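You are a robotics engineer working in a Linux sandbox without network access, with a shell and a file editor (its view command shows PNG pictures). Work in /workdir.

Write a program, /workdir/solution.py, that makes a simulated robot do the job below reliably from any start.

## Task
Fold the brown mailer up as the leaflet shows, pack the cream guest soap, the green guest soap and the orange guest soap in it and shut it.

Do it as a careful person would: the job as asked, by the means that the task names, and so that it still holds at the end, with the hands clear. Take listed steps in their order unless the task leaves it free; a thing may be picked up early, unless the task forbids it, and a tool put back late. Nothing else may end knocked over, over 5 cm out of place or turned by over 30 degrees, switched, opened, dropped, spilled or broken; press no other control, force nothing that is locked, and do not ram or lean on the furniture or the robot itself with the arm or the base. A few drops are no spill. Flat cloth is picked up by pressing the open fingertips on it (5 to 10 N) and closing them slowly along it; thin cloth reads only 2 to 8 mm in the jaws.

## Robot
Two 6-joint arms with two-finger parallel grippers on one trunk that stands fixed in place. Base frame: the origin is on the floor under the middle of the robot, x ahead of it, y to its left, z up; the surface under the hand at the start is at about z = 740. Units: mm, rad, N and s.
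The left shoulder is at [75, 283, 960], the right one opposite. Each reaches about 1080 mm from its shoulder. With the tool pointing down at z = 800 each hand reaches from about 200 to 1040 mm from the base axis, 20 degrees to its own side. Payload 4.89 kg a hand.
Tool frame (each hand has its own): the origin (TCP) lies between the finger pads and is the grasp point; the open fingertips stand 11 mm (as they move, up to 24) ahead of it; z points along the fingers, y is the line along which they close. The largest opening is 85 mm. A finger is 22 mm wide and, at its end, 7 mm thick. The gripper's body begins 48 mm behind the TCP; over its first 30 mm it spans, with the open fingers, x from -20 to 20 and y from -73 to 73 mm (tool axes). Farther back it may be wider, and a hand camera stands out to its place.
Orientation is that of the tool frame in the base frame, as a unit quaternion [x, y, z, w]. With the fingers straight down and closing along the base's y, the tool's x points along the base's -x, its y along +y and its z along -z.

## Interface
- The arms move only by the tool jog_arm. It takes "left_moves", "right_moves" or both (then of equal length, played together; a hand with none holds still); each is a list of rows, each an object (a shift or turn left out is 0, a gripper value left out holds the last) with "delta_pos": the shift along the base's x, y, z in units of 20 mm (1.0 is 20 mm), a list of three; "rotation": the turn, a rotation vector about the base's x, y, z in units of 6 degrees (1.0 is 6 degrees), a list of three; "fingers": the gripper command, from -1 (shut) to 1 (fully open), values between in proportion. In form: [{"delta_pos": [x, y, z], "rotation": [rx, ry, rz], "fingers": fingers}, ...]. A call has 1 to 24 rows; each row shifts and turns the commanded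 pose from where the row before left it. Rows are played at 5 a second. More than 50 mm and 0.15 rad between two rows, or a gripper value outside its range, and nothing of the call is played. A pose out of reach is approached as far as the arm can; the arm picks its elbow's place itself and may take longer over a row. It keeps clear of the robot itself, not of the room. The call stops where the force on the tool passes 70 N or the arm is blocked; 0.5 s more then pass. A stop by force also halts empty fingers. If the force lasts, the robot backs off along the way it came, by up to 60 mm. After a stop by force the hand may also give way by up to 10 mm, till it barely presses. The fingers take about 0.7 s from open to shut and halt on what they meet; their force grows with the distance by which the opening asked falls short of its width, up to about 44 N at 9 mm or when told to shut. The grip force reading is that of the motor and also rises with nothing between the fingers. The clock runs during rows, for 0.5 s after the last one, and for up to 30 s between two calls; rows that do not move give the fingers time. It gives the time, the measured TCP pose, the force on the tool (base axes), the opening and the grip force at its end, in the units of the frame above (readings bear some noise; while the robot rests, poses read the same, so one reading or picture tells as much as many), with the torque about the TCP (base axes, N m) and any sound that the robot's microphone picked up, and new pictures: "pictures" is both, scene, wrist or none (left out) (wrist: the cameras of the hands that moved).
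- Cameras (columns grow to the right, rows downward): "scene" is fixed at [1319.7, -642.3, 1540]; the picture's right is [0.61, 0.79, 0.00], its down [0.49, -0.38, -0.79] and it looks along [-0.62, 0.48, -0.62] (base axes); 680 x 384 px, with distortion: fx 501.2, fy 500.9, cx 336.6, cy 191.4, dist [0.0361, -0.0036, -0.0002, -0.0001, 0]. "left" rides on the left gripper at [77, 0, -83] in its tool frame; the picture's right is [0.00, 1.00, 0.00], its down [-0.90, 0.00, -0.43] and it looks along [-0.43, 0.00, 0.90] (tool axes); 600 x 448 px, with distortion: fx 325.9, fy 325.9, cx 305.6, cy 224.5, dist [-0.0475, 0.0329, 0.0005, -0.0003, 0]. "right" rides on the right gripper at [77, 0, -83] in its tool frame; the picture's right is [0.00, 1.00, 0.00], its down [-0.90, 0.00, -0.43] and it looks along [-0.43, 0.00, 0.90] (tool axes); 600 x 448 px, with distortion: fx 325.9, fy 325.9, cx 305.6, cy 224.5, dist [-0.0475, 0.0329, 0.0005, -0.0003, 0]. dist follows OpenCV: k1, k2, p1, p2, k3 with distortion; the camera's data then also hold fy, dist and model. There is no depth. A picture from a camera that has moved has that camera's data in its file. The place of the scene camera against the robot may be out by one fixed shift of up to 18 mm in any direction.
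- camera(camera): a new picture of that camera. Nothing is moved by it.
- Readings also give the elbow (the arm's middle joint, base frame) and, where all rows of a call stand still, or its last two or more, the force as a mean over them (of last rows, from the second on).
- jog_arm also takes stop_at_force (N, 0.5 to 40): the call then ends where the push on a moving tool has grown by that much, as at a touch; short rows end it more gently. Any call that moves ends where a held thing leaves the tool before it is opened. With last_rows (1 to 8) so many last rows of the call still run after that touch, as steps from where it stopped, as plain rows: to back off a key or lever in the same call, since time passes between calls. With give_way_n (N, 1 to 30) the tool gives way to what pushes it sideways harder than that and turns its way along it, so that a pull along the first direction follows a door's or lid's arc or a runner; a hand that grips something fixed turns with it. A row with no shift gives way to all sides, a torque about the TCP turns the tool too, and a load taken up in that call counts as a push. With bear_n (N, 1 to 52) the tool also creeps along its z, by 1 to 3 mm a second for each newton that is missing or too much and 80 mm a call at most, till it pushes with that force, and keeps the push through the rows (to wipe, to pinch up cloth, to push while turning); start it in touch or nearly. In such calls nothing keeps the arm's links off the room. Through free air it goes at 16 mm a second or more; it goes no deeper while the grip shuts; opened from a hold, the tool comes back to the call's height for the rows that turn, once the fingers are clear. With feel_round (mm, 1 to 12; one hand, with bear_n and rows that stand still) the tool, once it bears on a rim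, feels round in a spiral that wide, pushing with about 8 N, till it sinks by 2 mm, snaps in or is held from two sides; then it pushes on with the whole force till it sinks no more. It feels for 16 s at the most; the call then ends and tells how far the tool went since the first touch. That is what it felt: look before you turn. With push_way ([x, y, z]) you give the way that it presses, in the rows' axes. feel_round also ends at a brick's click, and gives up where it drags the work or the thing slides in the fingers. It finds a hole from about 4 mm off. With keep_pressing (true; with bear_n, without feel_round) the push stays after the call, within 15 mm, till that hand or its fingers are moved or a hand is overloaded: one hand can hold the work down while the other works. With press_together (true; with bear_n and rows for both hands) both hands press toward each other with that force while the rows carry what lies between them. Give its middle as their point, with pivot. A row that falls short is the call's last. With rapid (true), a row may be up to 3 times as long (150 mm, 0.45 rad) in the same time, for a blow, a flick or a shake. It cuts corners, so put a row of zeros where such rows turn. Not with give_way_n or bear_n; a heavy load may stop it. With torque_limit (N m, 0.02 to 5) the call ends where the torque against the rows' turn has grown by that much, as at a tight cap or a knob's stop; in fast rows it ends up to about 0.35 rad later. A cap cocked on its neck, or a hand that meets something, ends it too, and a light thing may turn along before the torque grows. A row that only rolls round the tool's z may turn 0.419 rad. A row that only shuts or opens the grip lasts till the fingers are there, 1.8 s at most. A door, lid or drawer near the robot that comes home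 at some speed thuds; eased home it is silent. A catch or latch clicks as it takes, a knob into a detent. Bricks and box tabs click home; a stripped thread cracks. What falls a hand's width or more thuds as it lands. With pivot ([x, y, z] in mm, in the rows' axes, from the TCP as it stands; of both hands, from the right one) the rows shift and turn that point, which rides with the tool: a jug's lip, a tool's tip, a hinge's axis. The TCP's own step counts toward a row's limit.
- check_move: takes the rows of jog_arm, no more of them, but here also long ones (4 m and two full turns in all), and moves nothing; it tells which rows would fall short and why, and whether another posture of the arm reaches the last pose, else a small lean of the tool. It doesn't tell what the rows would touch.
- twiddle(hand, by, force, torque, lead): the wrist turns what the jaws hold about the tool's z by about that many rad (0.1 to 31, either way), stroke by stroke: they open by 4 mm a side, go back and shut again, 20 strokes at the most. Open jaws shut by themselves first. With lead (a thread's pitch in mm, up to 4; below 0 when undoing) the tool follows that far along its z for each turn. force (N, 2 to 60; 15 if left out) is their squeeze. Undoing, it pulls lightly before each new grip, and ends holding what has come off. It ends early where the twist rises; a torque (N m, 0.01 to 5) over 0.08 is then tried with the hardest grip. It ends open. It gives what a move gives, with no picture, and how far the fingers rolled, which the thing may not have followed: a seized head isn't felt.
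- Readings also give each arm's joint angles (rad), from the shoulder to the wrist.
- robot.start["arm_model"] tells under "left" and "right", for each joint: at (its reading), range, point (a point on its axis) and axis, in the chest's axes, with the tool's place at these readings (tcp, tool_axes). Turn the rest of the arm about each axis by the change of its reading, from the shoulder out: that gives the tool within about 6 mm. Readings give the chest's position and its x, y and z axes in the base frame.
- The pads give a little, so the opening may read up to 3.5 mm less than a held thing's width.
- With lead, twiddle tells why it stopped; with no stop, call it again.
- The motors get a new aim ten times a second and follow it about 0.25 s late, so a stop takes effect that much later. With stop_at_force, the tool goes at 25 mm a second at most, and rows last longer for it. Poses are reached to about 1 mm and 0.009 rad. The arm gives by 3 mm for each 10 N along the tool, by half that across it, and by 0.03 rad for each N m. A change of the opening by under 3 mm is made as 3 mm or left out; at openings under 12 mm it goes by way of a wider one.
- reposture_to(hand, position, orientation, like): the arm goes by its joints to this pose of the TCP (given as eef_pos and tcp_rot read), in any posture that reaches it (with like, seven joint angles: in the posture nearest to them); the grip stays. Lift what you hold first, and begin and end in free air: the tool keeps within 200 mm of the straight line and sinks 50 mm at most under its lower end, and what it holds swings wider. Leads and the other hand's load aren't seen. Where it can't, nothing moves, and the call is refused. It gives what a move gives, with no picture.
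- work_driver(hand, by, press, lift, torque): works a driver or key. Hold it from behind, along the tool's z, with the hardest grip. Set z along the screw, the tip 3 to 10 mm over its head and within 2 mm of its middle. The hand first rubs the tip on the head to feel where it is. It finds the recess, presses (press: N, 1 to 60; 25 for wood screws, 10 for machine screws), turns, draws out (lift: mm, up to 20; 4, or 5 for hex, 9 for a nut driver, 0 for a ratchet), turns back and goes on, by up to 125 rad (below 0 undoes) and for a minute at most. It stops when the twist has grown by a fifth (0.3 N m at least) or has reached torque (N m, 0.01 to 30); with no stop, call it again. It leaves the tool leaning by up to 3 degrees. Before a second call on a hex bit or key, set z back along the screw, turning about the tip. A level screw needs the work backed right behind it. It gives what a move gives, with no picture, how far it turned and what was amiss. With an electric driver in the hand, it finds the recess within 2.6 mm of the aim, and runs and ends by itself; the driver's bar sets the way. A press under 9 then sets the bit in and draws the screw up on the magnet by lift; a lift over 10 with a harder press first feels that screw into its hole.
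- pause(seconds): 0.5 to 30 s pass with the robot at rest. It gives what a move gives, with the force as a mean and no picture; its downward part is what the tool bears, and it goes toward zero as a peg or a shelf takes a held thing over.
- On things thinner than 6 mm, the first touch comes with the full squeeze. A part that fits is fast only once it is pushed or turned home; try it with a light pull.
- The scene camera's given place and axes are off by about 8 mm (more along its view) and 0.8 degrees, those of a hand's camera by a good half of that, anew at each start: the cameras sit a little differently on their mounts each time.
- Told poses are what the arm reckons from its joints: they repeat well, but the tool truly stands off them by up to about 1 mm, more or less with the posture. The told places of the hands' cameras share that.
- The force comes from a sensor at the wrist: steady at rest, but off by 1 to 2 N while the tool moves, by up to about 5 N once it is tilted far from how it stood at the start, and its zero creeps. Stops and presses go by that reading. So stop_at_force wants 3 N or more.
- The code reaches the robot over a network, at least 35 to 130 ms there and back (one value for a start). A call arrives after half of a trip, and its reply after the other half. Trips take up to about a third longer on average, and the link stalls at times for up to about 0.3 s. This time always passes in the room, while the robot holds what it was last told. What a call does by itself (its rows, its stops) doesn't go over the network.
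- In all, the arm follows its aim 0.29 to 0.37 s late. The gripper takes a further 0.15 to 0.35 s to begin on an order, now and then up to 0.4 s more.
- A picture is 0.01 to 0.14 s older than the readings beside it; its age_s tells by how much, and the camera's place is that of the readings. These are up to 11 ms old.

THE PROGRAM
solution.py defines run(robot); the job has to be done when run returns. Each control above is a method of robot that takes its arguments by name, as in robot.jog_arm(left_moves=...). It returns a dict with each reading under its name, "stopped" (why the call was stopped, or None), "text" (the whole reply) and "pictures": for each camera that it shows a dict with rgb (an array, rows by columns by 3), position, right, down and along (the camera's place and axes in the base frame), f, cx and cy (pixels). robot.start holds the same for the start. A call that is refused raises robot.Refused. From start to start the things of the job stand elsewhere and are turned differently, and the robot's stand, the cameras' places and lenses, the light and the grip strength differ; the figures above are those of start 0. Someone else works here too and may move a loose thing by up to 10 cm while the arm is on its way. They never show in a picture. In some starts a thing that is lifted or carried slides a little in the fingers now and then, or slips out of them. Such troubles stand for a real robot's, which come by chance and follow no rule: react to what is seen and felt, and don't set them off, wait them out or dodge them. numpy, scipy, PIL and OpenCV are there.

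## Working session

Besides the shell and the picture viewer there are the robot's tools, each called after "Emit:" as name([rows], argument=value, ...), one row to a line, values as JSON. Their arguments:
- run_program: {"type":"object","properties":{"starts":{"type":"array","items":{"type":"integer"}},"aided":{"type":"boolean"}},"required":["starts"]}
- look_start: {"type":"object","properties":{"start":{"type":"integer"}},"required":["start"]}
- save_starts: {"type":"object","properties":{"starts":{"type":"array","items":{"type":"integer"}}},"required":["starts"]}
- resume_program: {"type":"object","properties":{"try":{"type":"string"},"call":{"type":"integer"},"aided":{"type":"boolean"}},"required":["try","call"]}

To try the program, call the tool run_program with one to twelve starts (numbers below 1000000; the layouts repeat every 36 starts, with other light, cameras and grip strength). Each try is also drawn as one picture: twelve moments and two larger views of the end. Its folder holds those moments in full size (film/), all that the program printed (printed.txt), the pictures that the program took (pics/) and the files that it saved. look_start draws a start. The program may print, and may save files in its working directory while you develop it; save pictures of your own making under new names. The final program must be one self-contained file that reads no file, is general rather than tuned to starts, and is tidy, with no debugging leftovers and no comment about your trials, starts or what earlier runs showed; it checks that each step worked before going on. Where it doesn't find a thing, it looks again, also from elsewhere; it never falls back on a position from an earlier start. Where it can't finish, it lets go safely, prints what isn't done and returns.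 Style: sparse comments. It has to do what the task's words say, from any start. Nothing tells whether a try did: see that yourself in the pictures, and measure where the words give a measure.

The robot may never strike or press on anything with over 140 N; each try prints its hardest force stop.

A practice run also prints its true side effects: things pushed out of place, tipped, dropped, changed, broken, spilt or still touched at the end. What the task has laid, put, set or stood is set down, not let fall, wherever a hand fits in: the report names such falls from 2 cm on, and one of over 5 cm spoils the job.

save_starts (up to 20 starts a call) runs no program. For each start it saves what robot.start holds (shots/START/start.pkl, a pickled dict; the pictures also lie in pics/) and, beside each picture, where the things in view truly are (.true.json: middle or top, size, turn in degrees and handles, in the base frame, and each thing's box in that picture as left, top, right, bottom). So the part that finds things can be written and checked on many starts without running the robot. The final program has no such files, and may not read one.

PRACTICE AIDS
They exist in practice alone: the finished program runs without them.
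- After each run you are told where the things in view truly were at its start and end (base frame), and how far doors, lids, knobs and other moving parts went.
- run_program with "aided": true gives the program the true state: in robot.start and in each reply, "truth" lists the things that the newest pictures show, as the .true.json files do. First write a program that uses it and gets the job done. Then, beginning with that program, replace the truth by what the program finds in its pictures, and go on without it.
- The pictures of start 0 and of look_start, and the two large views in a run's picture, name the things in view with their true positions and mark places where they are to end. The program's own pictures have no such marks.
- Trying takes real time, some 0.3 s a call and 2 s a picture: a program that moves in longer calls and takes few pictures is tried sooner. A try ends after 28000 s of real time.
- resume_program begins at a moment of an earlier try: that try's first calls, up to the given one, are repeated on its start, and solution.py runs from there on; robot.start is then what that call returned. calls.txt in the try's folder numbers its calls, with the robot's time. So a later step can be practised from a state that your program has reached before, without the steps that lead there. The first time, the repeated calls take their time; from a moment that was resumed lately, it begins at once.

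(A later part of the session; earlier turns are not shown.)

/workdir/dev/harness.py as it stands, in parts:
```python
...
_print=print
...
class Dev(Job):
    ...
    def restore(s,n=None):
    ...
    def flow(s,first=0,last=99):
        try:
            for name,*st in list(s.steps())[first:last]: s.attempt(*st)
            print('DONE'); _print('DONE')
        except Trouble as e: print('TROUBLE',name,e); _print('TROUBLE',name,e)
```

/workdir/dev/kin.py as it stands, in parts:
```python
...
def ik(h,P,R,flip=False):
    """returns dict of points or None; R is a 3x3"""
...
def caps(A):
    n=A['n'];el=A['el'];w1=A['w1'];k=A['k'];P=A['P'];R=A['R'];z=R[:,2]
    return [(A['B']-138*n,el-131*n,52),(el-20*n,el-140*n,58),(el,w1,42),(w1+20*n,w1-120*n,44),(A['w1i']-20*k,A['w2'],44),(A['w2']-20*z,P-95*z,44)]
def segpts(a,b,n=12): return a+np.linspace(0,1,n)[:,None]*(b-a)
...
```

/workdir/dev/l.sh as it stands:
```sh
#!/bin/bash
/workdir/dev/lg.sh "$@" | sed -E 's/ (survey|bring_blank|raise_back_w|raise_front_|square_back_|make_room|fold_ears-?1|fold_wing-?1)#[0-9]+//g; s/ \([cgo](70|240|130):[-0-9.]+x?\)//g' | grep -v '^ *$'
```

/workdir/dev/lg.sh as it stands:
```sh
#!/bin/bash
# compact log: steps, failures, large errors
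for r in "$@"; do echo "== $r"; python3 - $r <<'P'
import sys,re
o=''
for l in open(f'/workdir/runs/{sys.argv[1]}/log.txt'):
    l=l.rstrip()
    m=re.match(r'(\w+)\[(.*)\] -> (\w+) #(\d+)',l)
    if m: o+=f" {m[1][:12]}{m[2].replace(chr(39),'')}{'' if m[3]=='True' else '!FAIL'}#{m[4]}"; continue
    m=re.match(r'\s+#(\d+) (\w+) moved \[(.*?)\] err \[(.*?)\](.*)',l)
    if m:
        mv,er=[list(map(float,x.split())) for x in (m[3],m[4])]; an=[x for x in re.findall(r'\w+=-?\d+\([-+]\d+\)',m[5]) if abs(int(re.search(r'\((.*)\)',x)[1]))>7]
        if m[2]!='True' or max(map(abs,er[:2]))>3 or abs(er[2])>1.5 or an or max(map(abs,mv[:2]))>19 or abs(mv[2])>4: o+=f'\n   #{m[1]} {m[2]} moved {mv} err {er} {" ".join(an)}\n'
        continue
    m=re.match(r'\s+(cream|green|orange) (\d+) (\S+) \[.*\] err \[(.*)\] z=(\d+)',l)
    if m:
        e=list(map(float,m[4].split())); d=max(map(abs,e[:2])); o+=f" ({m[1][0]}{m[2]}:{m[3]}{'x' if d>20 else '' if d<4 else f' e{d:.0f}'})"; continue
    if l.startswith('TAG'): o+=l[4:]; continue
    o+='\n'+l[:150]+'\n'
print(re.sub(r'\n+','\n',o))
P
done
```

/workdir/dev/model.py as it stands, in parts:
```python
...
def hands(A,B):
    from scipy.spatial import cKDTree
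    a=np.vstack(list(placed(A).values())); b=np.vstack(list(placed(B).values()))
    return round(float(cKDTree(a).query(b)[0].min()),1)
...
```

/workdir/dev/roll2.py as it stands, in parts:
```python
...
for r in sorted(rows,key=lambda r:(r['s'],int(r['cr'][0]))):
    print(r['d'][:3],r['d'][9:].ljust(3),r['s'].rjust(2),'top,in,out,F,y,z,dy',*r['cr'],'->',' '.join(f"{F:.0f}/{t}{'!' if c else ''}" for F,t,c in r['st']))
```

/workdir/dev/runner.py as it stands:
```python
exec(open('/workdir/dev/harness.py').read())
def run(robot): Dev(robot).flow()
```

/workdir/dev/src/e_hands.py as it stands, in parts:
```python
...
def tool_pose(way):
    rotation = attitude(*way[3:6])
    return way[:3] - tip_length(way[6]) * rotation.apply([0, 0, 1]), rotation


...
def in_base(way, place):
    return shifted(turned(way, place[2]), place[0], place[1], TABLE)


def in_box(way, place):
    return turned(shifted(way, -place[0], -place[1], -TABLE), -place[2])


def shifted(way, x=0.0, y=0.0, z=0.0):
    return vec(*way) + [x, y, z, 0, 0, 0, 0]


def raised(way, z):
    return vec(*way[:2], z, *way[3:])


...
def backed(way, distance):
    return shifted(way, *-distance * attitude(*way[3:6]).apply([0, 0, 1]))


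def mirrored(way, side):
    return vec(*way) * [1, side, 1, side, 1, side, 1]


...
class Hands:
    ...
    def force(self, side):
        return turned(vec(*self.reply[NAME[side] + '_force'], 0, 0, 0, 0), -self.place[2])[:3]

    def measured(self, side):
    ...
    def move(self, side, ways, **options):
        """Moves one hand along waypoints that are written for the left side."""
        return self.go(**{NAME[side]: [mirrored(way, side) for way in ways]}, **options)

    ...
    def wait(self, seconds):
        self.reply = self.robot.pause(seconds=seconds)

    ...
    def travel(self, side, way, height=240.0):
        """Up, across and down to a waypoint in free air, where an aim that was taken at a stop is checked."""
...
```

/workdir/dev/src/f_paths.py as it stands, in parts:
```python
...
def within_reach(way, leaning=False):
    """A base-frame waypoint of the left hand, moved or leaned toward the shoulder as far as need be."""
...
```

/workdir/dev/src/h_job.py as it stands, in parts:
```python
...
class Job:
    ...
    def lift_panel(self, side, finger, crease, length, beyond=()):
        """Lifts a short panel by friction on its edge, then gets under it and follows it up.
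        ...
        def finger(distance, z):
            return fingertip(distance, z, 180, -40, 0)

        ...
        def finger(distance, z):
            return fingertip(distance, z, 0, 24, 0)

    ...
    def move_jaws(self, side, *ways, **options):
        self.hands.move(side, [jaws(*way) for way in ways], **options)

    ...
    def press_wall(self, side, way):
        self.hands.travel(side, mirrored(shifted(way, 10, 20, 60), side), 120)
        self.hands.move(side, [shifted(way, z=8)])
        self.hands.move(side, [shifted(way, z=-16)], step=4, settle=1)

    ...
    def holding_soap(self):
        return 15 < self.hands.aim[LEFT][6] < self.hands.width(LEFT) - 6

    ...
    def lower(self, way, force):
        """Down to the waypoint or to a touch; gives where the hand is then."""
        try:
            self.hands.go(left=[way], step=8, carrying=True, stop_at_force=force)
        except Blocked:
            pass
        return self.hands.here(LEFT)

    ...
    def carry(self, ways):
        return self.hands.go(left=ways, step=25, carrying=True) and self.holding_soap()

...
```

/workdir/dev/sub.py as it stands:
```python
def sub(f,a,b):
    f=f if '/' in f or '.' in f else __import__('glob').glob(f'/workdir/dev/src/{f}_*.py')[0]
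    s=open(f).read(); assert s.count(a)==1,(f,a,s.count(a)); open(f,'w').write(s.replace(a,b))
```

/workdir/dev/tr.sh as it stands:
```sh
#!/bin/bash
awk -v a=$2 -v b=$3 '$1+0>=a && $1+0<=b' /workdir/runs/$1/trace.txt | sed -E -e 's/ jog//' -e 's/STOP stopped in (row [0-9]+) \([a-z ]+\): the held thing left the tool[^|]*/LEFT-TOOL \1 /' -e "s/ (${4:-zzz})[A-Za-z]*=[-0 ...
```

```bash
cd /workdir; python3 - <<'P'
import sys; sys.path.insert(0,'dev')
from sub import sub
sub('h', """        hands.travel(side, finger(218, 70))
        self.lift_panel(side, finger, 158, 50, [110])
""", """        self.press_wall(side, ON_EARS)
        hands.move(side, [shifted(ON_EARS, 10, 20, 60)])
        hands.travel(side, finger(218, 70), 120)
        self.lift_panel(side, finger, 158, 50, [110])
""")
sub('f', "UPRIGHT_ON_WALL =", "ON_EARS = vec(2, 98, 56, -90, 0, 20, 50)\nUPRIGHT_ON_WALL =")
P
cat > solution.py <<'P'
exec(open('/workdir/dev/harness.py').read())
def run(robot):
    j=Dev(robot); j.restore(); j.flow(7,8)
P
```

```text
(no output)
```

Emit:
resume_program(try="071_start149", call=145, aided=true)

```text
start 149: the program ran to its end; ended at 483 s after 52 calls; force stops 0; side effects: none; picture: runs/073_start149/film.png
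truly, at the start (base frame, mm): brown mailer middle [740.0, -60.0, 741.0], turned 90.0 degrees; cream guest soap middle [680.0, 243.0, 755.0], turned -1.0 degrees; brown mailer inside top [736.0, -60.0, 743.0], turned 90.0 degrees; green guest soap middle [685.0, 317.0, 755.0], turned -6.0 degrees; orange guest soap middle [689.0, 391.0, 755.0], turned -2.0 degrees; brown mailer left lid wing middle [574.0, -166.0, 741.0], turned to 0.0 degrees (shut 90.0, open 0.0); brown mailer lid middle [576.0, -60.0, 741.0], turned to -0.0 degrees (shut 90.0, open 0.0); brown mailer tuck flap middle [498.0, -60.0, 741.0], turned to -0.0 degrees (shut 90.0, open 0.0); brown mailer back wall middle [657.0, -60.0, 741.0], turned to -0.0 degrees (shut 90.0, open 0.0); brown mailer left back ear middle [658.0, -180.0, 741.0], turned to 0.0 degrees (shut 90.0, open 0.0); brown mailer right lid wing middle [574.0, 46.0, 741.0], turned to 0.0 degrees (shut 90.0, open 0.0); brown mailer left outer wall middle [740.0, -185.0, 741.0], turned to -0.0 degrees (shut 90.0, open 0.0); brown mailer right back ear middle [658.0, 60.0, 741.0], turned to 0.0 degrees (shut 90.0, open 0.0); brown mailer left wall top middle [740.0, -215.0, 741.0], turned to 0.0 degrees (shut 90.0, open 0.0); brown mailer left inner wall middle [740.0, -244.0, 741.0], turned to 0.0 degrees (shut 90.0, open 0.0); guest soap tray middle [685.0, 317.0, 746.0], turned -3.0 degrees
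truly, at the end (base frame, mm): brown mailer middle [367.0, 227.0, 741.0], turned 90.0 degrees; cream guest soap middle [680.0, 243.0, 755.0], turned -1.0 degrees; brown mailer inside top [363.0, 227.0, 743.0], turned 90.0 degrees; green guest soap middle [685.0, 317.0, 755.0], turned -6.0 degrees; orange guest soap middle [689.0, 391.0, 755.0], turned -2.0 degrees; brown mailer right inner wall middle [368.0, 411.0, 743.0], turned to 0.6 degrees (shut 90.0, open 0.0); brown mailer right front ear middle [432.0, 345.0, 766.0], turned to -14.4 degrees (shut 90.0, open 0.0); brown mailer right lid wing middle [306.0, 333.0, 851.0], turned to -0.7 degrees (shut 90.0, open 0.0); brown mailer right wall top middle [368.0, 382.0, 742.0], turned to -0.6 degrees (shut 90.0, open 0.0); brown mailer right outer wall middle [368.0, 352.0, 742.0], turned to 0.8 degrees (shut 90.0, open 0.0); brown mailer right back ear middle [306.0, 346.0, 767.0], turned to -10.9 degrees (shut 90.0, open 0.0); brown mailer left lid wing middle [304.0, 121.0, 851.0], turned to -1.1 degrees (shut 90.0, open 0.0); brown mailer tuck flap middle [311.0, 227.0, 925.0], turned to 25.6 degrees (shut 90.0, open 0.0); brown mailer left wall top middle [367.0, 131.0, 795.0], turned to 81.3 degrees (shut 90.0, open 0.0); brown mailer left front ear middle [400.0, 131.0, 768.0], turned to 89.5 degrees (shut 90.0, open 0.0); brown mailer lid middle [305.0, 227.0, 849.0], turned to -1.3 degrees (shut 90.0, open 0.0)
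truly, parts that move: brown mailer left lid wing turns from 90 (shut) to 0 (open) degrees: 0 at the start, -4.6 to 0.1 on the way, -1.1 at the end; brown mailer lid turns from 90 (shut) to 0 (open) degrees: -0 at the start, -1.4 to 0.3 on the way, -1.3 at the end; brown mailer tuck flap turns from 90 (shut) to 0 (open) degrees: -0 at the start, -0 to 25.6 on the way, 25.6 at the end; brown mailer back wall turns from 90 (shut) to 0 (open) degrees: -0 at the start, -0 to 89.6 on the way, 87.8 at the end; brown mailer left back ear turns from 90 (shut) to 0 (open) degrees: 0 at the start, 0 to 90.8 on the way, 89.5 at the end; brown mailer right lid wing turns from 90 (shut) to 0 (open) degrees: 0 at the start, -0.8 to 0 on the way, -0.7 at the end; brown mailer left outer wall turns from 90 (shut) to 0 (open) degrees: -0 at the start, -0.1 to 90.3 on the way, 89.5 at the end; brown mailer right back ear turns from 90 (shut) to 0 (open) degrees: 0 at the start, -11 to 0 on the way, -10.9 at the end
DONE
```

```bash
cd /workdir; python3 dev/roll2.py '073*' | sed 's/top,in,out,F,y,z,dy//; s/\.0 / /g'; dev/l.sh 073_start149; dev/tr.sh 073_start149 149 190 | cut -c1-250 | sed -E 's/ (LbackE|LfrontE|flap)=[-0-9]+//g; s/l\[[^)]*\)//'
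```

```text
073 149 -1  98 29 90 35 -91 55 0.4 -> 6/71 20/81!
== 073_start149
1798418846_11177_146
restored 145 0.3
   #196 True moved [-0.7, 0.4, -0.1] err [-4.7, 0.5, -1.7] 
   #197 True moved [4.7, -0.5, 1.7] err [0.1, -0.1, -0.2] back=88(-10)
 fold_side-1#197
DONE
149 t=370 L[6 35 3 -90 7 6] w0.0 F(-4 -2 34) r[111 -322 330 60 -0 -0] w58.8 F(0 1 -0)  | front=81 back=83 RfrontE=84 RbackE=91 d=[ 0.3 -0.9 -0.1]
150 t=374  R[11 -120 118 90 -0 -20] w50.0 F(-1 -0 -1)  | front=81 back=83 RfrontE=84 RbackE=91 d=[ 0.3  0.1 -0.1]
151 t=375  R[1 -99 64 90 -0 -20] w50.0 F(-1 -0 -2)  | RfrontE=84 front=81 RbackE=91 back=83 d=[ 0.3  0.1 -0.1]
152 t=378  R[1 -99 44 90 0 -20] w52.4 F(-1 -0 8)  | RfrontE=84 RbackE=91 front=92 back=90 Rwing=-5 d=[ 0.3  0.1 -0.1]
153 t=379  R[11 -118 116 90 0 -20] w49.2 F(-1 -0 -1)  | front=87 back=86 RfrontE=82 RbackE=90 d=[ 0.3  0.1 -0.1]
154 t=381  R[-1 -230 73 90 -0 -0] w0.0 F(-0 0 0)  | front=87 back=86 RfrontE=82 d=[ 0.3  0.1 -0.1]
155 t=383  R[-1 -230 10 90 -0 -0] w0.0 F(-0 1 0)  | front=87 back=86 d=[ 0.3  0.1 -0.1]
156 t=384  R[-0 -228 4 90 -0 0] w0.0 F(-0 0 0)  | front=87 back=86 d=[ 0.3  0.1 -0.1]
157 t=387  R[-1 -220 0 90 -0 1] w0.0 F(-1 -15 5)  | front=87 back=86 RfrontE=82 d=[ 0.3  0.1 -0.1]
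158 t=391  R[-1 -212 25 90 0 1] w0.0 F(-1 -19 7)  | Rinner=15 front=87 Rtop=12 back=86 RfrontE=82 d=[ 0.3  3.1 -0.1]
159 t=392  R[-1 -229 29 90 -0 -0] w0.0 F(-0 1 -0)  | front=87 back=86 d=[ 0.3  3.1 -0.1]
160 t=393  R[-0 -228 4 90 -0 0] w0.0 F(-0 1 0)  | front=87 back=86 d=[ 0.3  2.1 -0.1]
161 t=396  R[-1 -217 0 90 -0 1] w0.0 F(0 -13 4)  | front=87 back=86 RfrontE=82 d=[ 0.3  2.1 -0.1]
162 t=400  R[-1 -157 42 90 -0 0] w0.0 F(1 -2 1)  | Rinner=90 Rtop=12 front=87 Router=8 back=86 RfrontE=82 RbackE=90 d=[ 0.3  1.4 -0.1]
163 pau t=404  r[-1 -157 42 90 -0 -0] w0.0 F(0 -2 0)  | Rinner=90 Rtop=12 front=87 Router=8 back=86 RfrontE=82 RbackE=90 d=[ 0.3  1.4 -0.1]
164 t=406  R[-0 -226 80 90 -0 -0] w0.0 F(-1 0 -0)  | front=87 back=86 Rinner=50 RfrontE=82 d=[ 0.3  1.4 -0.1]
165 t=409  R[-1 -173 16 180 0 -0] w64.8 F(-0 1 -0)  | Rinner=50 front=87 back=86 RfrontE=82 RbackE=90 d=[ 0.3  1.4 -0.1]
166 t=412  R[-1 -157 35 180 -0 -0] w3.2 F(1 4 -0)  | Rinner=81 Rtop=6 Router=2 front=87 RfrontE=82 RbackE=90 back=86 d=[ 0.3  1.4 -0.1]
167 t=415  R[-1 -97 88 180 0 0] w3.2 F(1 -2 -9)  | Rinner=3 Rtop=-2 front=85 back=86 Router=89 RfrontE=89 RbackE=90 d=[ 0.3  1.4 -0.1]
168 pau t=421  r[-0 -97 88 180 0 0] w3.2 F(1 -1 -10)  | Rinner=3 Rtop=-2 front=85 back=86 Router=90 RfrontE=90 RbackE=90 d=[ 0.3  1.4 -0.1]
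169 t=423  R[-1 -106 79 180 -0 0] w49.6 F(-0 0 -0)  | Rinner=25 front=85 back=86 Router=60 RfrontE=84 RbackE=90 d=[ 0.3  1.4 -0.1]
170 t=424  R[-1 -121 125 180 -0 0] w49.6 F(-0 0 -0)  | front=85 Rinner=26 back=86 Router=50 d=[ 0.3  1.4 -0.1]
171 t=425  R[-0 -186 71 180 -0 0] w0.0 F(-0 1 0)  | Rinner=26 front=85 back=86 Router=50 RfrontE=84 d=[ 0.3  1.4 -0.1]
172 t=427  R[-1 -105 67 180 -0 0] w0.0 F(-0 -0 1)  | Rinner=34 Rtop=3 front=84 Router=87 RbackE=90 RfrontE=89 back=86 d=[ 0.3  1.4 -0.1]
173 t=430  R[-1 -90 56 180 -0 -0] w0.0 F(-2 1 20)  | Rtop=89 Rinner=29 Router=90 RbackE=91 RfrontE=90 front=84 back=85 d=[ 0.3  0.4 -0.1]
174 t=431  R[-1 -90 55 180 -0 -1] w0.0 F(-5 3 36)  | Rtop=92 Rinner=29 Router=90 RbackE=91 RfrontE=90 front=85 back=85 d=[ 0.3  0.4 -0.1]
175 pau t=438  r[-0 -91 55 180 -0 -1] w0.0 F(-4 2 35)  | Rtop=98 Rinner=29 Router=90 RbackE=90 RfrontE=90 front=86 back=86 d=[ 0.3  0.4 -0.1]
176 t=438  R[-1 -93 60 180 -0 0] w0.0 F(0 -0 0)  | Rinner=29 Rtop=68 Router=79 front=86 RbackE=90 RfrontE=88 back=86 d=[ 0.3  0.4 -0.1]
177 t=440  R[-1 -106 55 180 -0 0] w59.6 F(-0 1 0)  | Rtop=70 Rinner=37 Router=70 RbackE=90 front=86 RfrontE=87 back=86 d=[ 0.3  0.4 -0.1]
178 t=442  R[-0 -84 52 180 -0 -12] w40.4 F(-1 -1 -1)  | Rtop=68 Rinner=37 Router=85 RbackE=90 RfrontE=89 front=86 back=86 d=[ 0.3  0.4 -0.1]
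179 t=444  R[-1 -82 40 180 0 0] w40.4 F(0 -0 1)  | Rtop=78 Rinner=44 Router=87 RbackE=90 RfrontE=89 front=86 back=86 d=[ 0.3  0.4 -0.1]
180 t=446  R[-0 -83 29 180 0 -0] w34.0 F(1 0 1)  | Rtop=87 Rinner=51 Router=88 RbackE=90 RfrontE=89 front=86 back=86 d=[ 0.3  0.4 -0.1]
181 t=448  R[-0 -88 16 180 -0 -0] w23.6 F(-0 1 0)  LEFT-TOOL row 5 | Rinner=63 Router=89 Rtop=97 RbackE=89 RfrontE=89 front=86 back=86 d=[ 0.3  0.4 -0.1]
182 t=449 L[6 34 3 -90 6 5] w0.0 F(-0 3 32) r[-0 -88 15 180 -0 -0] w23.6 F(1 0 -1)  | Rinner=63 Router=89 Rtop=97 RbackE=89 RfrontE=89 front=86 back=86 d=[ 0.3  0.4 -0.1]
183 t=451  R[0 -88 15 180 -0 0] w24.0 F(-3 -0 3)  | Rinner=64 Router=89 Rtop=96 RfrontE=89 RbackE=89 front=86 back=86 d=[ 0.3  0.4 -0.1]
184 t=453  R[0 -95 16 180 -0 0] w9.6 F(-1 -0 6)  | Rinner=109 Router=90 Rtop=71 RfrontE=90 RbackE=90 front=86 back=86 d=[ 0.3  0.4 -0.1]
185 t=456  R[1 -95 11 180 -0 0] w9.6 F(-2 -4 20) heard: click, click | Rinner=99 Router=90 Rtop=81 RfrontE=90 RbackE=90 front=87 back=87 d=[ 0.3  0.4 -0.1]
186 t=457  R[1 -95 13 180 -0 -0] w38.4 F(-0 1 -0)  | Rinner=98 Router=90 Rtop=81 RfrontE=90 RbackE=90 front=88 back=88 d=[ 0.3  0.4 -0.1]
187 t=459  R[-0 -150 130 180 -0 -0] w38.4 F(-0 1 -0)  | front=88 back=88 Rtop=81 Rinner=98 d=[ 0.3  0.4 -0.1]
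188 t=464  R[112 -319 327 60 0 -0] w59.6 F(-0 0 -0)  | front=88 back=88 Rinner=98 RfrontE=90 Rtop=81 d=[ 0.3  0.4 -0.1]
189 pau t=466  r[112 -319 331 60 0 -0] w59.6 F(-0 0 -0)  | front=88 back=88 Rinner=98 RfrontE=90 Rtop=81 d=[ 0.3  0.4 -0.1]
190 t=468 L[14 43 112 -90 7 6] w0.0 F(-1 -0 0) r[112 -319 330 60 0 -0] w59.6 F(-1 0 -1)  | front=88 back=88 Rtop=81 Rinner=98 d=[-0.7  0.4 -0.1]
```

```bash
cd /workdir; python3 - <<'P'
import sys; sys.path.insert(0,'dev')
from sub import sub
sub('h', """(92, 92, 46), step=4, settle=1)
        y = 184 - side * in_box(self.hands.measured(side), self.place)[1]
        self.move_jaws(side, (y, y, 39), step=4, settle=1)
""", """(92, 92, 42), step=4, settle=1)
""")
sub('h', """        self.press_wall(side, ON_EARS)
        hands.move(side, [shifted(ON_EARS, 10, 20, 60)])
        hands.travel(side, finger(218, 70), 120)
""", """        if self.sides[-side] == 'flat':
            # Pressing the ears down draws the long walls square, which leaves room for the wall top.
            self.press_wall(side, ON_EARS)
            hands.move(side, [shifted(ON_EARS, 10, 20, 60)])
        hands.travel(side, finger(218, 70), 120)
""")
sub('f', "ON_EARS = vec(2, 98, 56,", "ON_EARS = vec(6, 98, 56,")
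P
dev/tr.sh 071_start145 283 350 | cut -c1-200 | sed -E 's/ r\[[^)]*\)//; s/\|.* d=/ d=/'; grep "cream\|green\|orange" runs/071_start145/log.txt | cut -c1-150
```

```text
283 t=706 L[473 211 85 -134 6 5] w63.9 F(-1 0 -0)   d=[-0.6  1.  -0.3]
284 t=710 L[465 203 12 -134 6 5] w63.7 F(-1 1 0)   d=[-0.6  1.  -0.3]
285 t=712 L[466 203 16 -134 6 5] w46.5 F(-0 0 -1)   d=[-0.6  1.  -0.3]
286 t=716 L[135 -53 45 -180 8 -0] w46.5 F(-1 -0 -1)   d=[-0.6  
287 t=719 L[7 -40 82 -180 8 12] w46.5 F(-1 1 -1)   d=[-0.6  1.  -0.3]
288 t=722 L[-2 -54 17 -180 8 12] w46.5 F(-1 1 -1)   d=[-0.6  1.  -0.3]
289 t=724 L[-2 -54 14 -180 8 12] w54.5 F(-1 1 -0)   d=[-0.6 -1.  -0.3]
290 t=725 L[3 -47 46 -180 8 12] w54.5 F(-0 0 -1)   d=[-0.6 -1.  -0.3]
291 t=726 L[13 -32 123 -180 8 12] w54.5 F(-1 1 -1)   d=[-0.6 -1.  -0.3]
292 t=728 L[31 -4 247 -180 8 12] w54.5 F(-0 0 -1)   d=[-0.6 -1.  -0.3]
293 t=733 L[47 -3 248 -14 15 1] w82.3 F(-1 0 0)   d=[-0.6 -1.  -0.3]
294 t=735 L[50 -2 255 -0 16 0] w85.1 F(-1 0 -1)   d=[-0.6 -1.  -0.3]
296 t=737 L[51 -3 255 -0 16 0] w85.1 F(-1 0 -0)   d=[-0.8  1.  -0.3]
298 t=742 L[352 333 300 -0 0 0] w85.1 F(-1 0 -0)   d=[-0.9  0.8 -0.3]
300 t=748 L[441 275 246 -138 6 5] w64.4 F(-1 0 0)   d=[-0.9  0.8 -0.3]
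301 t=750 L[427 264 121 -138 6 5] w64.4 F(-1 0 -0)   d=[-0.9  0.8 -0.3]
303 t=751 L[424 262 87 -138 6 5] w64.4 F(-0 0 0)   d=[-0.9  0.8 -0.3]
304 t=755 L[416 255 12 -138 6 5] w64.4 F(-1 0 0)   d=[-0.9  0.8 -0.3]
305 t=756 L[417 256 17 -138 6 5] w46.5 F(-1 -0 -1)   d=[-0.9  0.8 -0.3]
306 t=761 L[134 50 46 -180 8 -0] w46.5 F(-1 0 -1)  | front=90 LfrontE=90 Ltop=83 Linner=96 Louter=90 LbackE=90 RfrontE=90 Rtop=81 Rinner=98 back=89 Router=90 d
307 t=763 L[6 35 83 -180 8 -12] w46.5 F(-1 -1 -0)   d=[-0.9  0.8 -0.3]
308 t=766 L[-4 49 17 -180 8 -12] w46.5 F(-1 -1 -0)   d=[-0.9  0.8 -0.3]
309 t=768 L[-4 50 14 -180 8 -12] w54.5 F(-1 -1 0)   d=[-0.9  0.8 -0.3]
310 t=769 L[1 43 46 -180 8 -12] w54.5 F(-1 -1 0)   d=[-0.9  0.8 -0.3]
311 t=770 L[12 26 124 -180 8 -12] w54.5 F(-1 -1 -0)   d=[-0.9  0.8 -0.3]
312 t=772 L[29 0 247 -180 8 -12] w54.5 F(-1 -0 -0)   d=[-0.9  0.8 -0.3]
313 t=778 L[45 -2 248 -15 15 -1] w82.8 F(-0 0 -0)   d=[-0.9  0.8 -0.3]
314 t=779 L[48 -3 255 -0 16 0] w82.8 F(-1 0 0)   d=[-0.9  0.8 -0.3]
316 t=781 L[48 -3 256 -0 16 0] w82.8 F(-0 0 0)   d=[-1.1  0.9 -0.4]
318 t=783 L[48 -3 256 0 16 0] w82.8 F(-0 0 0)   d=[-1.1  0.9 -0.4]
320 t=788 L[351 333 301 -0 0 0] w82.8 F(-1 -0 -0)   d=[-1.   0.8 -0.3]
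322 t=794 L[388 329 247 -139 6 5] w62.3 F(-0 0 -0)   d=[-1.   0.8 -0.3]
323 t=795 L[374 318 121 -139 6 5] w62.3 F(-1 0 0)   d=[-1.   0.8 -0.3]
325 t=797 L[371 317 87 -134 6 6] w62.3 F(-1 0 0)   d=[-1.   0.8 -0.3]
326 t=801 L[364 309 14 -134 6 5] w62.8 F(0 0 3)   d=[-1.   0.8 -0.3]
327 t=802 L[364 309 18 -134 6 5] w46.5 F(-1 0 -0)   d=[-1.   0.8 -0.3]
328 t=807 L[132 -7 46 -180 8 -0] w46.5 F(-0 0 -1)  | front=90 RfrontE=90 LfrontE=90 Rtop=81 Rinner=98 Router=90 Ltop=83 Linner=96 Louter=90 RbackE=90 back=89 
329 t=809 L[3 -7 85 -180 8 -0] w46.5 F(-1 -0 -1)   d=[-1.   0.8 -0.3]
330 t=812 L[-3 -7 33 -180 8 -0] w46.5 F(-0 0 0)  STOP stopped in row 8 (left hand): the force on the tool changed by as much as was asked; the c | front=90 ba
331 t=814 L[-3 -7 30 -180 8 -0] w54.5 F(-1 0 0)   d=[-1.   0.8 
332 t=815 L[1 -7 63 -180 8 -0] w54.5 F(-1 -0 -1)   d=[-1.   0.8 -
333 t=816 L[12 -7 142 -180 8 -0] w54.5 F(-1 -0 -0)   d=[-1.   0.8 -0.3]
334 t=817 L[27 -7 250 -180 8 -0] w54.5 F(-1 -0 -0)   d=[-1.   0.8 -0.3]
335 t=823 L[47 -1 248 -7 16 -0] w81.2 F(-1 -0 -0)   d=[-1.   0.8 -0.3]
336 t=825 L[50 -1 255 0 16 0] w85.1 F(-1 -0 -0)   d=[-1.   0.8 -0.3]
337 pau t=827 l[50 -1 255 0 16 0] w85.1 F(-0 -0 -0)   d=[-1.   0.8 -0.3]
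339 t=834 L[32 -1 264 -171 8 2] w56.4 F(-1 -0 -1)   d=[-1.2  0.9 -0.3]
340 t=835 L[30 -2 209 -178 8 2] w56.4 F(-0 0 0)   d=[-1.2  0.9 -0.3]
341 t=836 L[19 -5 130 -178 8 2] w56.4 F(-1 0 -0)   d=[-1.2  0.9 -0.3]
342 t=842 L[4 -9 26 -178 8 2] w56.4 F(-1 0 3)  STOP stopped in row 15 (left hand): the force on the tool changed by as much as was asked; the  | front=90 back
343 t=844 L[5 -8 33 -178 8 2] w37.5 F(-2 0 7)   d=[-1.2  0.9 -0
344 t=846 L[16 -4 113 -178 8 2] w55.7 F(-1 0 -0)   d=[-1.2  0.9 -0.3]
345 t=847 L[35 1 248 -178 8 2] w55.7 F(-1 -0 -1)   d=[-1.2  0.9 -0.3]
346 t=853 L[47 -1 247 -7 16 0] w82.8 F(-1 -0 -0)   d=[-1.2  0.9 -0.3]
347 t=854 L[50 -0 254 0 16 1] w82.8 F(-1 -0 -0)   d=[-1.2  0.9 -0.3]
348 pau t=856 l[50 -0 255 0 16 1] w82.8 F(-1 0 -0)   d=[-1.2  0.9 -0.3]
350 t=860 L[78 519 247 -61 0 0] w59.6 F(-1 -0 0)   d=[-0.7  0.6 -0.4]
  cream 70 -0.09 [22.3 57.9 -2.3] err [-442.4 -147.   -47. ] z=755 tilt=0
  cream 240 0.68 [467.4 203.5  41.7] err [ 2.   0.8 -3. ] z=755 tilt=0
  cream 130 0.64 [465.4 203.5  45.7] err [0.  0.8 1. ] z=755 tilt=0
  cream 70 0.71 [ -0.3 -54.    1.7] err [ 0.8 -1.   0. ] z=754 tilt=0
pack['cream'] -> True #295 t=735
  green 70 0.02 [ -0.3 -54.    1.7] err [-414.1 -313.8  -38. ] z=755 tilt=0
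  green 240 0.76 [416.4 256.5  41.7] err [ 1.  -1.2  2. ] z=755 tilt=0
  green 130 0.72 [416.4 258.5  41.7] err [1.  0.8 2. ] z=755 tilt=0
  green 70 0.73 [-1.7 48.  -2.4] err [ 1.1 -1.9 -1. ] z=754 tilt=0
pack['green'] -> True #315 t=779
  cream 70 0.77 [ -0.4 -54.    1.6] err [ 1.1 -0.9  0. ] z=754 tilt=0
  green 70 0.74 [-1.7 48.  -2.4] err [ 1.1 -1.9 -1. ] z=754 tilt=0
  orange 70 0.01 [ -0.3 -54.    1.7] err [-364.  -368.8  -42. ] z=755 tilt=0
  orange 240 0.72 [365.8 310.5  41.7] err [ 0.  -2.2 -2. ] z=755 tilt=0
  orange 130 0.73 [365.8 312.5  45.7] err [ 0.  -0.2  2. ] z=755 tilt=0
  orange 70 0.68 [ 2.  -8.   1.7] err [ 1.2 -1.9  1. ] z=764 tilt=30
  orange 70 0.69 [ 2.  -6.   1.6] err [ 0.7 -0.6  1. ] z=764 tilt=31
pack_between['orange'] -> True #349 t=856
```

```bash
cd /workdir; dev/tr.sh 071_start145 272 283 | cut -c1-200 | sed -E 's/ r\[[^)]*\)//; s/\|.* d=/ d=/'; grep -n "SHORT" runs/071_start145/log.txt | cut -c1-250;  dev/tr.sh 071_start179 310 320 | cut -c1-200 | sed -E 's/ r\[[^)]*\)//; s/\|.* d=/ d=/'
```

```text
273 t=685 l[76 516 238 -60 0 -0] w59.6 F(-0 0 -0) R[74 -322 339 60 -0 -0] w60.0 F(-0 -0 -0)   d=[-1.3 -0.6 -0.1]
274 t=690 L[48 -1 246 -0 16 -0] w84.9 F(-1 0 0)   d=[-1.3 -0.6 -0.1]
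276 t=694 L[354 333 299 -0 -0 0] w84.9 F(-1 0 0)   d=[-0.6  1.  -0.3]
278 t=700 L[473 231 305 -135 5 5] w63.7 F(-1 0 -0)   d=[-0.6  1.  -0.3]
279 t=701 L[476 227 240 -138 7 5] w63.9 F(-0 0 1)   d=[-0.6  1.  -0.3]
280 pau t=703 l[476 227 239 -138 6 5] w63.7 F(-1 -0 0)   d=[-0.6  1.  -0.3]
281 t=705 L[479 212 120 -138 6 5] w63.7 F(-1 0 -0)   d=[-0.6  1.  -0.3]
283 t=706 L[473 211 85 -134 6 5] w63.9 F(-1 0 -0)   d=[-0.6  1.  -0.3]
34:   SHORT 278 left  row 20 (row 20: joint 3 at its end (1 is at the shoulder); short by 5.0 mm and 0.07 rad)
310 t=780 L[50 -1 256 0 16 0] w85.1 F(1 -0 -1)   d=[-0.5  0.9 -0.3]
312 t=784 L[383 235 301 -0 0 0] w85.1 F(0 -0 -0)   d=[-0.5  1.3 -0.3]
314 t=789 L[466 199 307 -117 4 7] w64.0 F(1 0 -1)   d=[-0.5  1.3 -0.3]
315 t=790 L[469 198 239 -120 4 7] w64.0 F(1 -0 -0)   d=[-0.5  1.3 -0.3]
316 pau t=793 l[470 197 239 -120 4 7] w64.0 F(1 -0 -1)   d=[-0.5  1.3 -0.3]
317 t=794 L[466 182 120 -120 4 7] w64.0 F(0 0 -0)   d=[-0.5  1.3 -0.3]
319 t=796 L[464 178 85 -122 4 7] w64.0 F(1 -0 -1)   d=[-0.5  1.3 -0.3]
320 t=800 L[458 168 12 -122 4 7] w64.0 F(1 -0 -1)   d=[-0.5  1.3 -0.3]
```

```bash
cd /workdir; python3 - <<'P'
import sys; sys.path.insert(0,'dev')
from sub import sub
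sub('e', """        self.clicks, self.blocked, self.unsure = 0, RIGHT, set()""", """        self.clicks, self.blocked = 0, RIGHT""")
sub('e', """            self.unsure.update(NAME if stop else short)
""", "")
sub('e', '''        """Up, across and down to a waypoint in free air, where an aim that was taken at a stop is checked."""
        here = self.here(side)
        height = max(height, here[2], way[2])
        self.go(**{NAME[side]: [raised(here, height), raised(way, height), way]})
        if side in self.unsure:
            self.unsure.remove(side)
            self.wait(1.5)
            if np.abs(self.measured(side) - self.aim[side]).max() > 1.2:
                self.aim[side] = self.measured(side)
                self.go(**{NAME[side]: [way]})
''', '''        """Up, across and down to a waypoint in free air."""
        here = self.here(side)
        height = max(height, here[2], way[2])
        self.arrive(side, [raised(here, height), raised(way, height), way])

    def arrive(self, side, ways):
        """Comes to rest in free air and takes out what the aim has drifted by in stops and at the end of reach."""
        self.go(**{NAME[side]: ways}, settle=5)
        if np.abs(self.measured(side) - self.aim[side]).max() > 1.2 and np.linalg.norm(self.force(side)) < 8:
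            self.aim[side] = self.measured(side)
            self.go(**{NAME[side]: ways[-1:]}, settle=1)
''')
sub('h', """        hands.travel(LEFT, in_box(within_reach(backed(grip, 230)), self.place))
        for _ in range(3):
            hands.go(left=[in_box(within_reach(backed(grip, 110)), self.place)], settle=1)
""", """        hands.go(left=[in_box(within_reach(backed(grip, 230)), self.place)])
        for _ in range(3):
            hands.arrive(LEFT, [in_box(within_reach(backed(grip, 110)), self.place)])
""")
sub('h', """        if arrived and self.lower(slot, 8)[2] > slot[2] + extra + 14 and self.holding_soap():
""", """        if arrived and self.insert(slot, slot[2] + extra) > 14 and self.holding_soap():
""")
sub('h', """    def stow(self, grip, slot, boxed):
""", '''    def insert(self, slot, z):
        """Lowers the soap, feeling to both sides if it lands on something; gives how far above z it stays."""
        hands = self.hands
        hands.arrive(LEFT, [hands.here(LEFT)])
        high = self.lower(slot, 8)[2] - z
        for aside in (4, -4, 0):
            if high > 6 and self.holding_soap():
                way = shifted(slot, y=aside)
                self.carry([backed(way, z + high + 6 - slot[2])])
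                high = self.lower(way, 8)[2] - z
        return high

    def stow(self, grip, slot, boxed):
''')
P
grep -n "unsure" dev/src/*.py dev/harness.py; cp dev/runner.py solution.py; for r in 070_start130 070_start137 071_start215 070_start109; do grep -h "changed by as much" runs/$r/trace.txt | cut -c1-70; done
```

```text
307 jog t=794 L[-3 53 20 -180 8 -12] w46.1 F(0 1 1) r[40 -320 329 59 0
277 jog t=708 L[-1 -53 17 -180 8 12] w46.0 F(-2 -1 2) r[50 -319 330 58
292 jog t=724 L[-1 -53 20 -180 8 12] w46.0 F(-0 1 1) r[22 -318 332 59 
310 jog t=754 L[-2 -52 17 -180 8 12] w46.1 F(-0 -0 0) r[68 -320 331 59
```

```bash
cd /workdir; dev/tr.sh 071_start215 365 380 | cut -c1-200 | sed -E 's/\|.* d=/ d=/'; sed -n '70,200p' dev/dry.py; cat dev/kin.py | head -60
```

```text
365 t=886 l[36 492 240 -61 -0 0] w60.0 F(0 -0 0) R[19 -321 338 59 0 -0] w59.5 F(1 0 1)   d=[-0.1 -0.3 -0.2]
366 t=887 L[37 492 240 -61 0 -0] w60.0 F(0 -0 0) r[19 -320 330 59 0 -0] w59.5 F(1 0 1)   d=[-0.1 -0.3 -0.2]
367 pau t=889 l[37 492 240 -61 0 -0] w60.0 F(0 -0 0) r[19 -320 330 59 0 -0] w59.5 F(1 0 1)   d=[-0.1 -0.3 -0.2]
368 t=893 L[17 123 118 -90 0 20] w45.5 F(-1 1 0) r[20 -320 330 59 -0 -0] w59.5 F(1 0 1)   d=[-0.1 -0.3 -0.2]
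369 t=894 L[7 102 64 -90 0 20] w45.5 F(0 1 0) r[19 -320 330 59 -0 -0] w59.5 F(1 1 1)   d=[-0.1 -0.3 -0.2]
370 t=896 L[8 101 53 -90 1 21] w50.0 F(-5 -2 38) r[19 -321 330 59 -0 -0] w59.5 F(1 1 1)   d=[-0.1 -0.3 -0.2]
371 t=901 l[8 101 53 -90 0 21] w50.0 F(-5 -2 38) R[-81 -163 117 130 -0 -32] w0.0 F(1 -0 2)   d=[-0.1 -0.3 -0.2]
372 t=905 l[8 103 52 -90 0 21] w50.8 F(-5 3 36) R[-33 -64 92 150 26 -14] w0.0 F(2 -2 1)   d=[-1.1  1.7 
373 pau t=912 l[8 103 52 -90 0 21] w50.8 F(-5 4 36) r[-34 -63 93 150 26 -14] w0.0 F(2 -1 1)   d=[-1.1  
374 t=915 l[8 103 52 -90 0 21] w50.5 F(-4 4 36) R[-19 -155 152 150 15 -25] w0.0 F(1 0 1)   d=[-1.1  1.7 -1.
375 t=920 l[9 103 52 -90 0 21] w50.8 F(-4 3 36) R[20 -320 325 59 -0 -0] w59.5 F(1 0 1)   d=[-0.1  1.7 -1.2]
376 t=921 L[7 115 112 -90 0 20] w45.5 F(-1 1 0) r[20 -320 330 59 0 -0] w59.5 F(1 0 1)  LEFT-TOOL row 3  d=[
377 t=922 L[8 134 159 -90 -0 20] w45.5 F(-0 1 0) r[20 -320 330 59 0 -0] w59.5 F(1 0 2)   d=[-0.1  1.7 -1.2]
378 t=926 L[37 492 238 -61 0 0] w59.5 F(1 0 0) r[20 -320 330 59 0 -0] w59.5 F(1 0 1)   d=[-0.1  1.7 -1.2]
379 pau t=928 l[37 492 240 -61 0 -0] w59.5 F(0 0 0) r[20 -320 330 59 0 -0] w59.5 F(1 0 1)   d=[-0.1  1.7 -1.2]
380 t=931 l[37 492 240 -61 0 0] w59.5 F(1 0 0) R[48 0 248 -0 16 0] w82.8 F(1 1 2)   d=[-0.1  1.7 -1.2]
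    j.step='calib'; j.look(RIGHT,ways=ROUND)
    if 'late' in sys.argv: j.hands.park(1); j.hands.park(-1); j.angles.update(back=88,flap=25)
    for s in () if 'late' in sys.argv else ('bring_blank','raise_back_wall','raise_front_wall','square_back_wall'): j.do(s)
    for side in (RIGHT,LEFT):
        j.do('make_room',side_poses(side),WALLED_SHAPE); j.pl.append(j.place[:2]-[j.room.edge,0]); 'late' in sys.argv or (j.do('fold_ears',side), j.do('fold_side',side))
    j.angles.update(lid=1); j.do('make_room',last_poses(),BOX_SHAPE); 'places' in sys.argv and print(j.k,*j.pl,j.place[:2]-[j.room.edge,0],end=' | ')
    l=j.l; d=vec(np.cos(l['a']),np.sin(l['a'])); n=vec(d[1],-d[0]); j.last_seen=dict.fromkeys(SOAPS,j.room.tray)
    for c,o,sl in zip(SOAPS,(-74,0,74) if j.k%2 else (74,0,-74),SLOTS):
        SO[c]=vec(*(l['tray']+o*n),np.degrees(l['a'])); j.do('pack',c,sl)
    j.hands.park(LEFT)
    j.do('fold_wing',LEFT); j.do('fold_wing',RIGHT); j.do('shut_lid')
if __name__=='__main__':
    np.set_printoptions(precision=0)
    ks=[int(a) for a in sys.argv[1:] if a.isdigit()] or range(36)
    report(ks,flow,'tall' in sys.argv)
import numpy as np
from scipy.spatial.transform import Rotation as Rot
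Z=np.array([0,0,1.])
def ik(h,P,R,flip=False):
    """returns dict of points or None; R is a 3x3"""
    s=1 if h=='left' else -1
    B=np.array([60,420.*s,960]); z=R[:,2]
    w2=P-242.1*z
    d=w2-B; r=np.hypot(d[0],d[1])
    if r<140: return None
    a=np.arctan2(d[1],d[0])+s*np.arcsin(134/r)
    e=np.array([np.cos(a),np.sin(a),0]); n=np.array([-e[1],e[0],0])
    k=np.cross(z,n); sin5=np.linalg.norm(k); k=k/sin5*(-1 if flip else 1)
    w1i=w2-100*k
    w1=w1i+s*127*n
    u,v=(w1-B)@e,w1[2]-960; D=np.hypot(u,v)
    Dc=min(D,816.9)
    b=np.arctan2(v,u)+np.arccos(np.clip((425**2+Dc*Dc-392**2)/(2*425*Dc),-1,1))
    el=B+425*(np.cos(b)*e+np.sin(b)*Z)-s*7*n
    j7=np.arctan2(-R[:,0]@np.cross(k,z)*1,-R[:,0]@k)
    return dict(B=B,n=n*s,el=el,w1=w1,w1i=w1i,w2=w2,k=k,D=D,j7=j7,sin5=sin5,P=P,R=R)
def caps(A):
    n=A['n'];el=A['el'];w1=A['w1'];k=A['k'];P=A['P'];R=A['R'];z=R[:,2]
    return [(A['B']-138*n,el-131*n,52),(el-20*n,el-140*n,58),(el,w1,42),(w1+20*n,w1-120*n,44),(A['w1i']-20*k,A['w2'],44),(A['w2']-20*z,P-95*z,44)]
def segpts(a,b,n=12): return a+np.linspace(0,1,n)[:,None]*(b-a)
def leaflet_clear(A,xt,ye):
    """xt: x of top edge, ye: y of its left edge"""
    m=1e9
    for a,b,r in caps(A):
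        p=segpts(a,b,24)
        t=np.clip(((p[:,0]-xt)*124+(p[:,2]-1005)*-265)/(124**2+265**2),0,1)
        d=np.sqrt((p[:,0]-xt-124*t)**2+(p[:,2]-1005+265*t)**2+np.maximum(p[:,1]-ye,0)**2)
        m=min(m,d.min()-r)
    return m
def arms_clear(A,B):
    m=1e9
    for a,b,r in caps(A):
        for c,d,q in caps(B):
            m=min(m,np.linalg.norm(segpts(a,b)[:,None]-segpts(c,d)[None],axis=2).min()-r-q)
    return m
```

```bash
cd /workdir; cat > dev/leafchk.py <<'P'
import sys; sys.path.insert(0,'/workdir/dev')
import kin
exec(open('/workdir/dev/harness.py').read())
def clear(w,place,leaf):
    P,R=tool_pose(in_base(w,place)); R=R.as_matrix(); A=kin.ik('right',P,R); z=R[:,2]
    tent=np.vstack([np.linspace((f,0),(-124,265),40) for f in(0,-190)])+[leaf[0],TABLE]
    out=[]
    for a,b,r in kin.caps(A)+[(P-83*z+77*R[:,0],P-100*z+60*R[:,0],28)]:
        p=kin.segpts(a,b,20); d=np.hypot(cKDTree(tent).query(p[:,[0,2]])[0],np.maximum(p[:,1]-leaf[1],0))-r; out.append(d.min())
    return np.array(out)
if __name__=='__main__':
  for name,place,leaf in (('215',(453,69,0),(568,-261)),('179',(420,67,0),(568,-261)),('157',(430,19,0),(441+96-14,-337))):
    _print(name)
    ways=[raised(shifted(WING[0],y=50,z=20),330),raised(shifted(WING[0],y=50,z=20),220),shifted(WING[0],y=50,z=20),*WING,shifted(WING[-4],y=30),shifted(WING[-4],10,50,60),raised(shifted(WING[-4],10,50,60),240),raised(shifted(WING[-4],10,50,60),330)]
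    for w in ways: _print(vec(*w).round(), clear(mirrored(w,RIGHT),place,leaf).round())
P
dev/py dev/leafchk.py
```

```text
215
[ -80.  161.  330. -130.    0.   32.    0.] [331. 581. 276. 272. 257. 165. 113.]
[ -80.  161.  220. -130.    0.   32.    0.] [331. 552. 184. 180. 152.  95.  39.]
[ -80.  161.  112. -130.    0.   32.    0.] [331. 479. 119. 114.  61.  50.  34.]
[ -80.  111.   92. -130.    0.   32.    0.] [349. 435.  90.  82.  74.  74.  85.]
[ -57.  120.   92. -135.    0.   32.    0.] [344. 428.  75.  68.  55.  55.  82.]
[ -40.  116.   92. -145.    8.   30.    0.] [344. 413.  40.  34.  51.  54.  96.]
[ -28.  105.   92. -150.   15.   25.    0.] [342. 392.  31.  29.  73.  92. 122.]
[ -22.   89.   92. -150.   20.   20.    0.] [338. 372.  46.  43. 101. 134. 147.]
[ -25.   75.   92. -150.   24.   16.    0.] [334. 356.  65.  63. 126. 166. 167.]
[ -33.   63.   92. -150.   26.   14.    0.] [334. 349.  77.  73. 142. 183. 181.]
[ -28.  135.   92. -150.   15.   25.    0.] [339. 402.  36.  33.  55.  66.  92.]
[ -18.  155.  152. -150.   15.   25.    0.] [335. 438.  97.  94.  96.  71.  83.]
[ -18.  155.  240. -150.   15.   25.    0.] [335. 474. 185. 182. 179. 106. 104.]
[ -18.  155.  330. -150.   15.   25.    0.] [335. 492. 274. 272. 265. 167. 151.]
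179
[ -80.  161.  330. -130.    0.   32.    0.] [333. 602. 291. 287. 266. 178. 121.]
[ -80.  161.  220. -130.    0.   32.    0.] [333. 575. 206. 201. 166. 113.  55.]
[ -80.  161.  112. -130.    0.   32.    0.] [333. 501. 148. 143.  86.  76.  39.]
[ -80.  111.   92. -130.    0.   32.    0.] [352. 451. 118. 110.  95.  95.  85.]
[ -57.  120.   92. -135.    0.   32.    0.] [347. 445. 103.  96.  74.  73.  77.]
[ -40.  116.   92. -145.    8.   30.    0.] [346. 431.  64.  57.  57.  57.  96.]
[ -28.  105.   92. -150.   15.   25.    0.] [351. 411.  40.  35.  77.  83. 120.]
[ -22.   89.   92. -150.   20.   20.    0.] [349. 390.  41.  39. 104. 123. 143.]
[ -25.   75.   92. -150.   24.   16.    0.] [347. 375.  53.  50. 127. 154. 163.]
[ -33.   63.   92. -150.   26.   14.    0.] [347. 368.  64.  58. 142. 173. 178.]
[ -28.  135.   92. -150.   15.   25.    0.] [343. 421.  48.  43.  55.  56.  90.]
[ -18.  155.  152. -150.   15.   25.    0.] [337. 460. 103. 100.  92.  63.  71.]
[ -18.  155.  240. -150.   15.   25.    0.] [337. 496. 188. 185. 174. 103.  86.]
[ -18.  155.  330. -150.   15.   25.    0.] [337. 514. 277. 274. 261. 165. 138.]
157
[ -80.  161.  330. -130.    0.   32.    0.] [272. 573. 283. 281. 256. 174. 125.]
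[ -80.  161.  220. -130.    0.   32.    0.] [272. 553. 191. 189. 151. 106.  61.]
[ -80.  161.  112. -130.    0.   32.    0.] [272. 488. 122. 120.  59.  53.  62.]
[ -80.  111.   92. -130.    0.   32.    0.] [293. 441.  90.  85.  82.  82. 113.]
[ -57.  120.   92. -135.    0.   32.    0.] [288. 433.  74.  70.  68.  68. 107.]
[ -40.  116.   92. -145.    8.   30.    0.] [290. 416.  40.  36.  73.  79. 123.]
[ -28.  105.   92. -150.   15.   25.    0.] [298. 394.  35.  33. 100. 123. 151.]
[ -22.   89.   92. -150.   20.   20.    0.] [304. 374.  58.  54. 130. 166. 176.]
[ -25.   75.   92. -150.   24.   16.    0.] [304. 360.  84.  78. 156. 197. 196.]
[ -33.   63.   92. -150.   26.   14.    0.] [306. 354.  99.  92. 172. 214. 210.]
[ -28.  135.   92. -150.   15.   25.    0.] [289. 403.  39.  37.  81.  97. 121.]
[ -18.  155.  152. -150.   15.   25.    0.] [283. 437. 101.  99. 115. 101. 116.]
[ -18.  155.  240. -150.   15.   25.    0.] [283. 471. 189. 187. 193. 132. 137.]
[ -18.  155.  330. -150.   15.   25.    0.] [283. 487. 279. 277. 276. 187. 177.]
```

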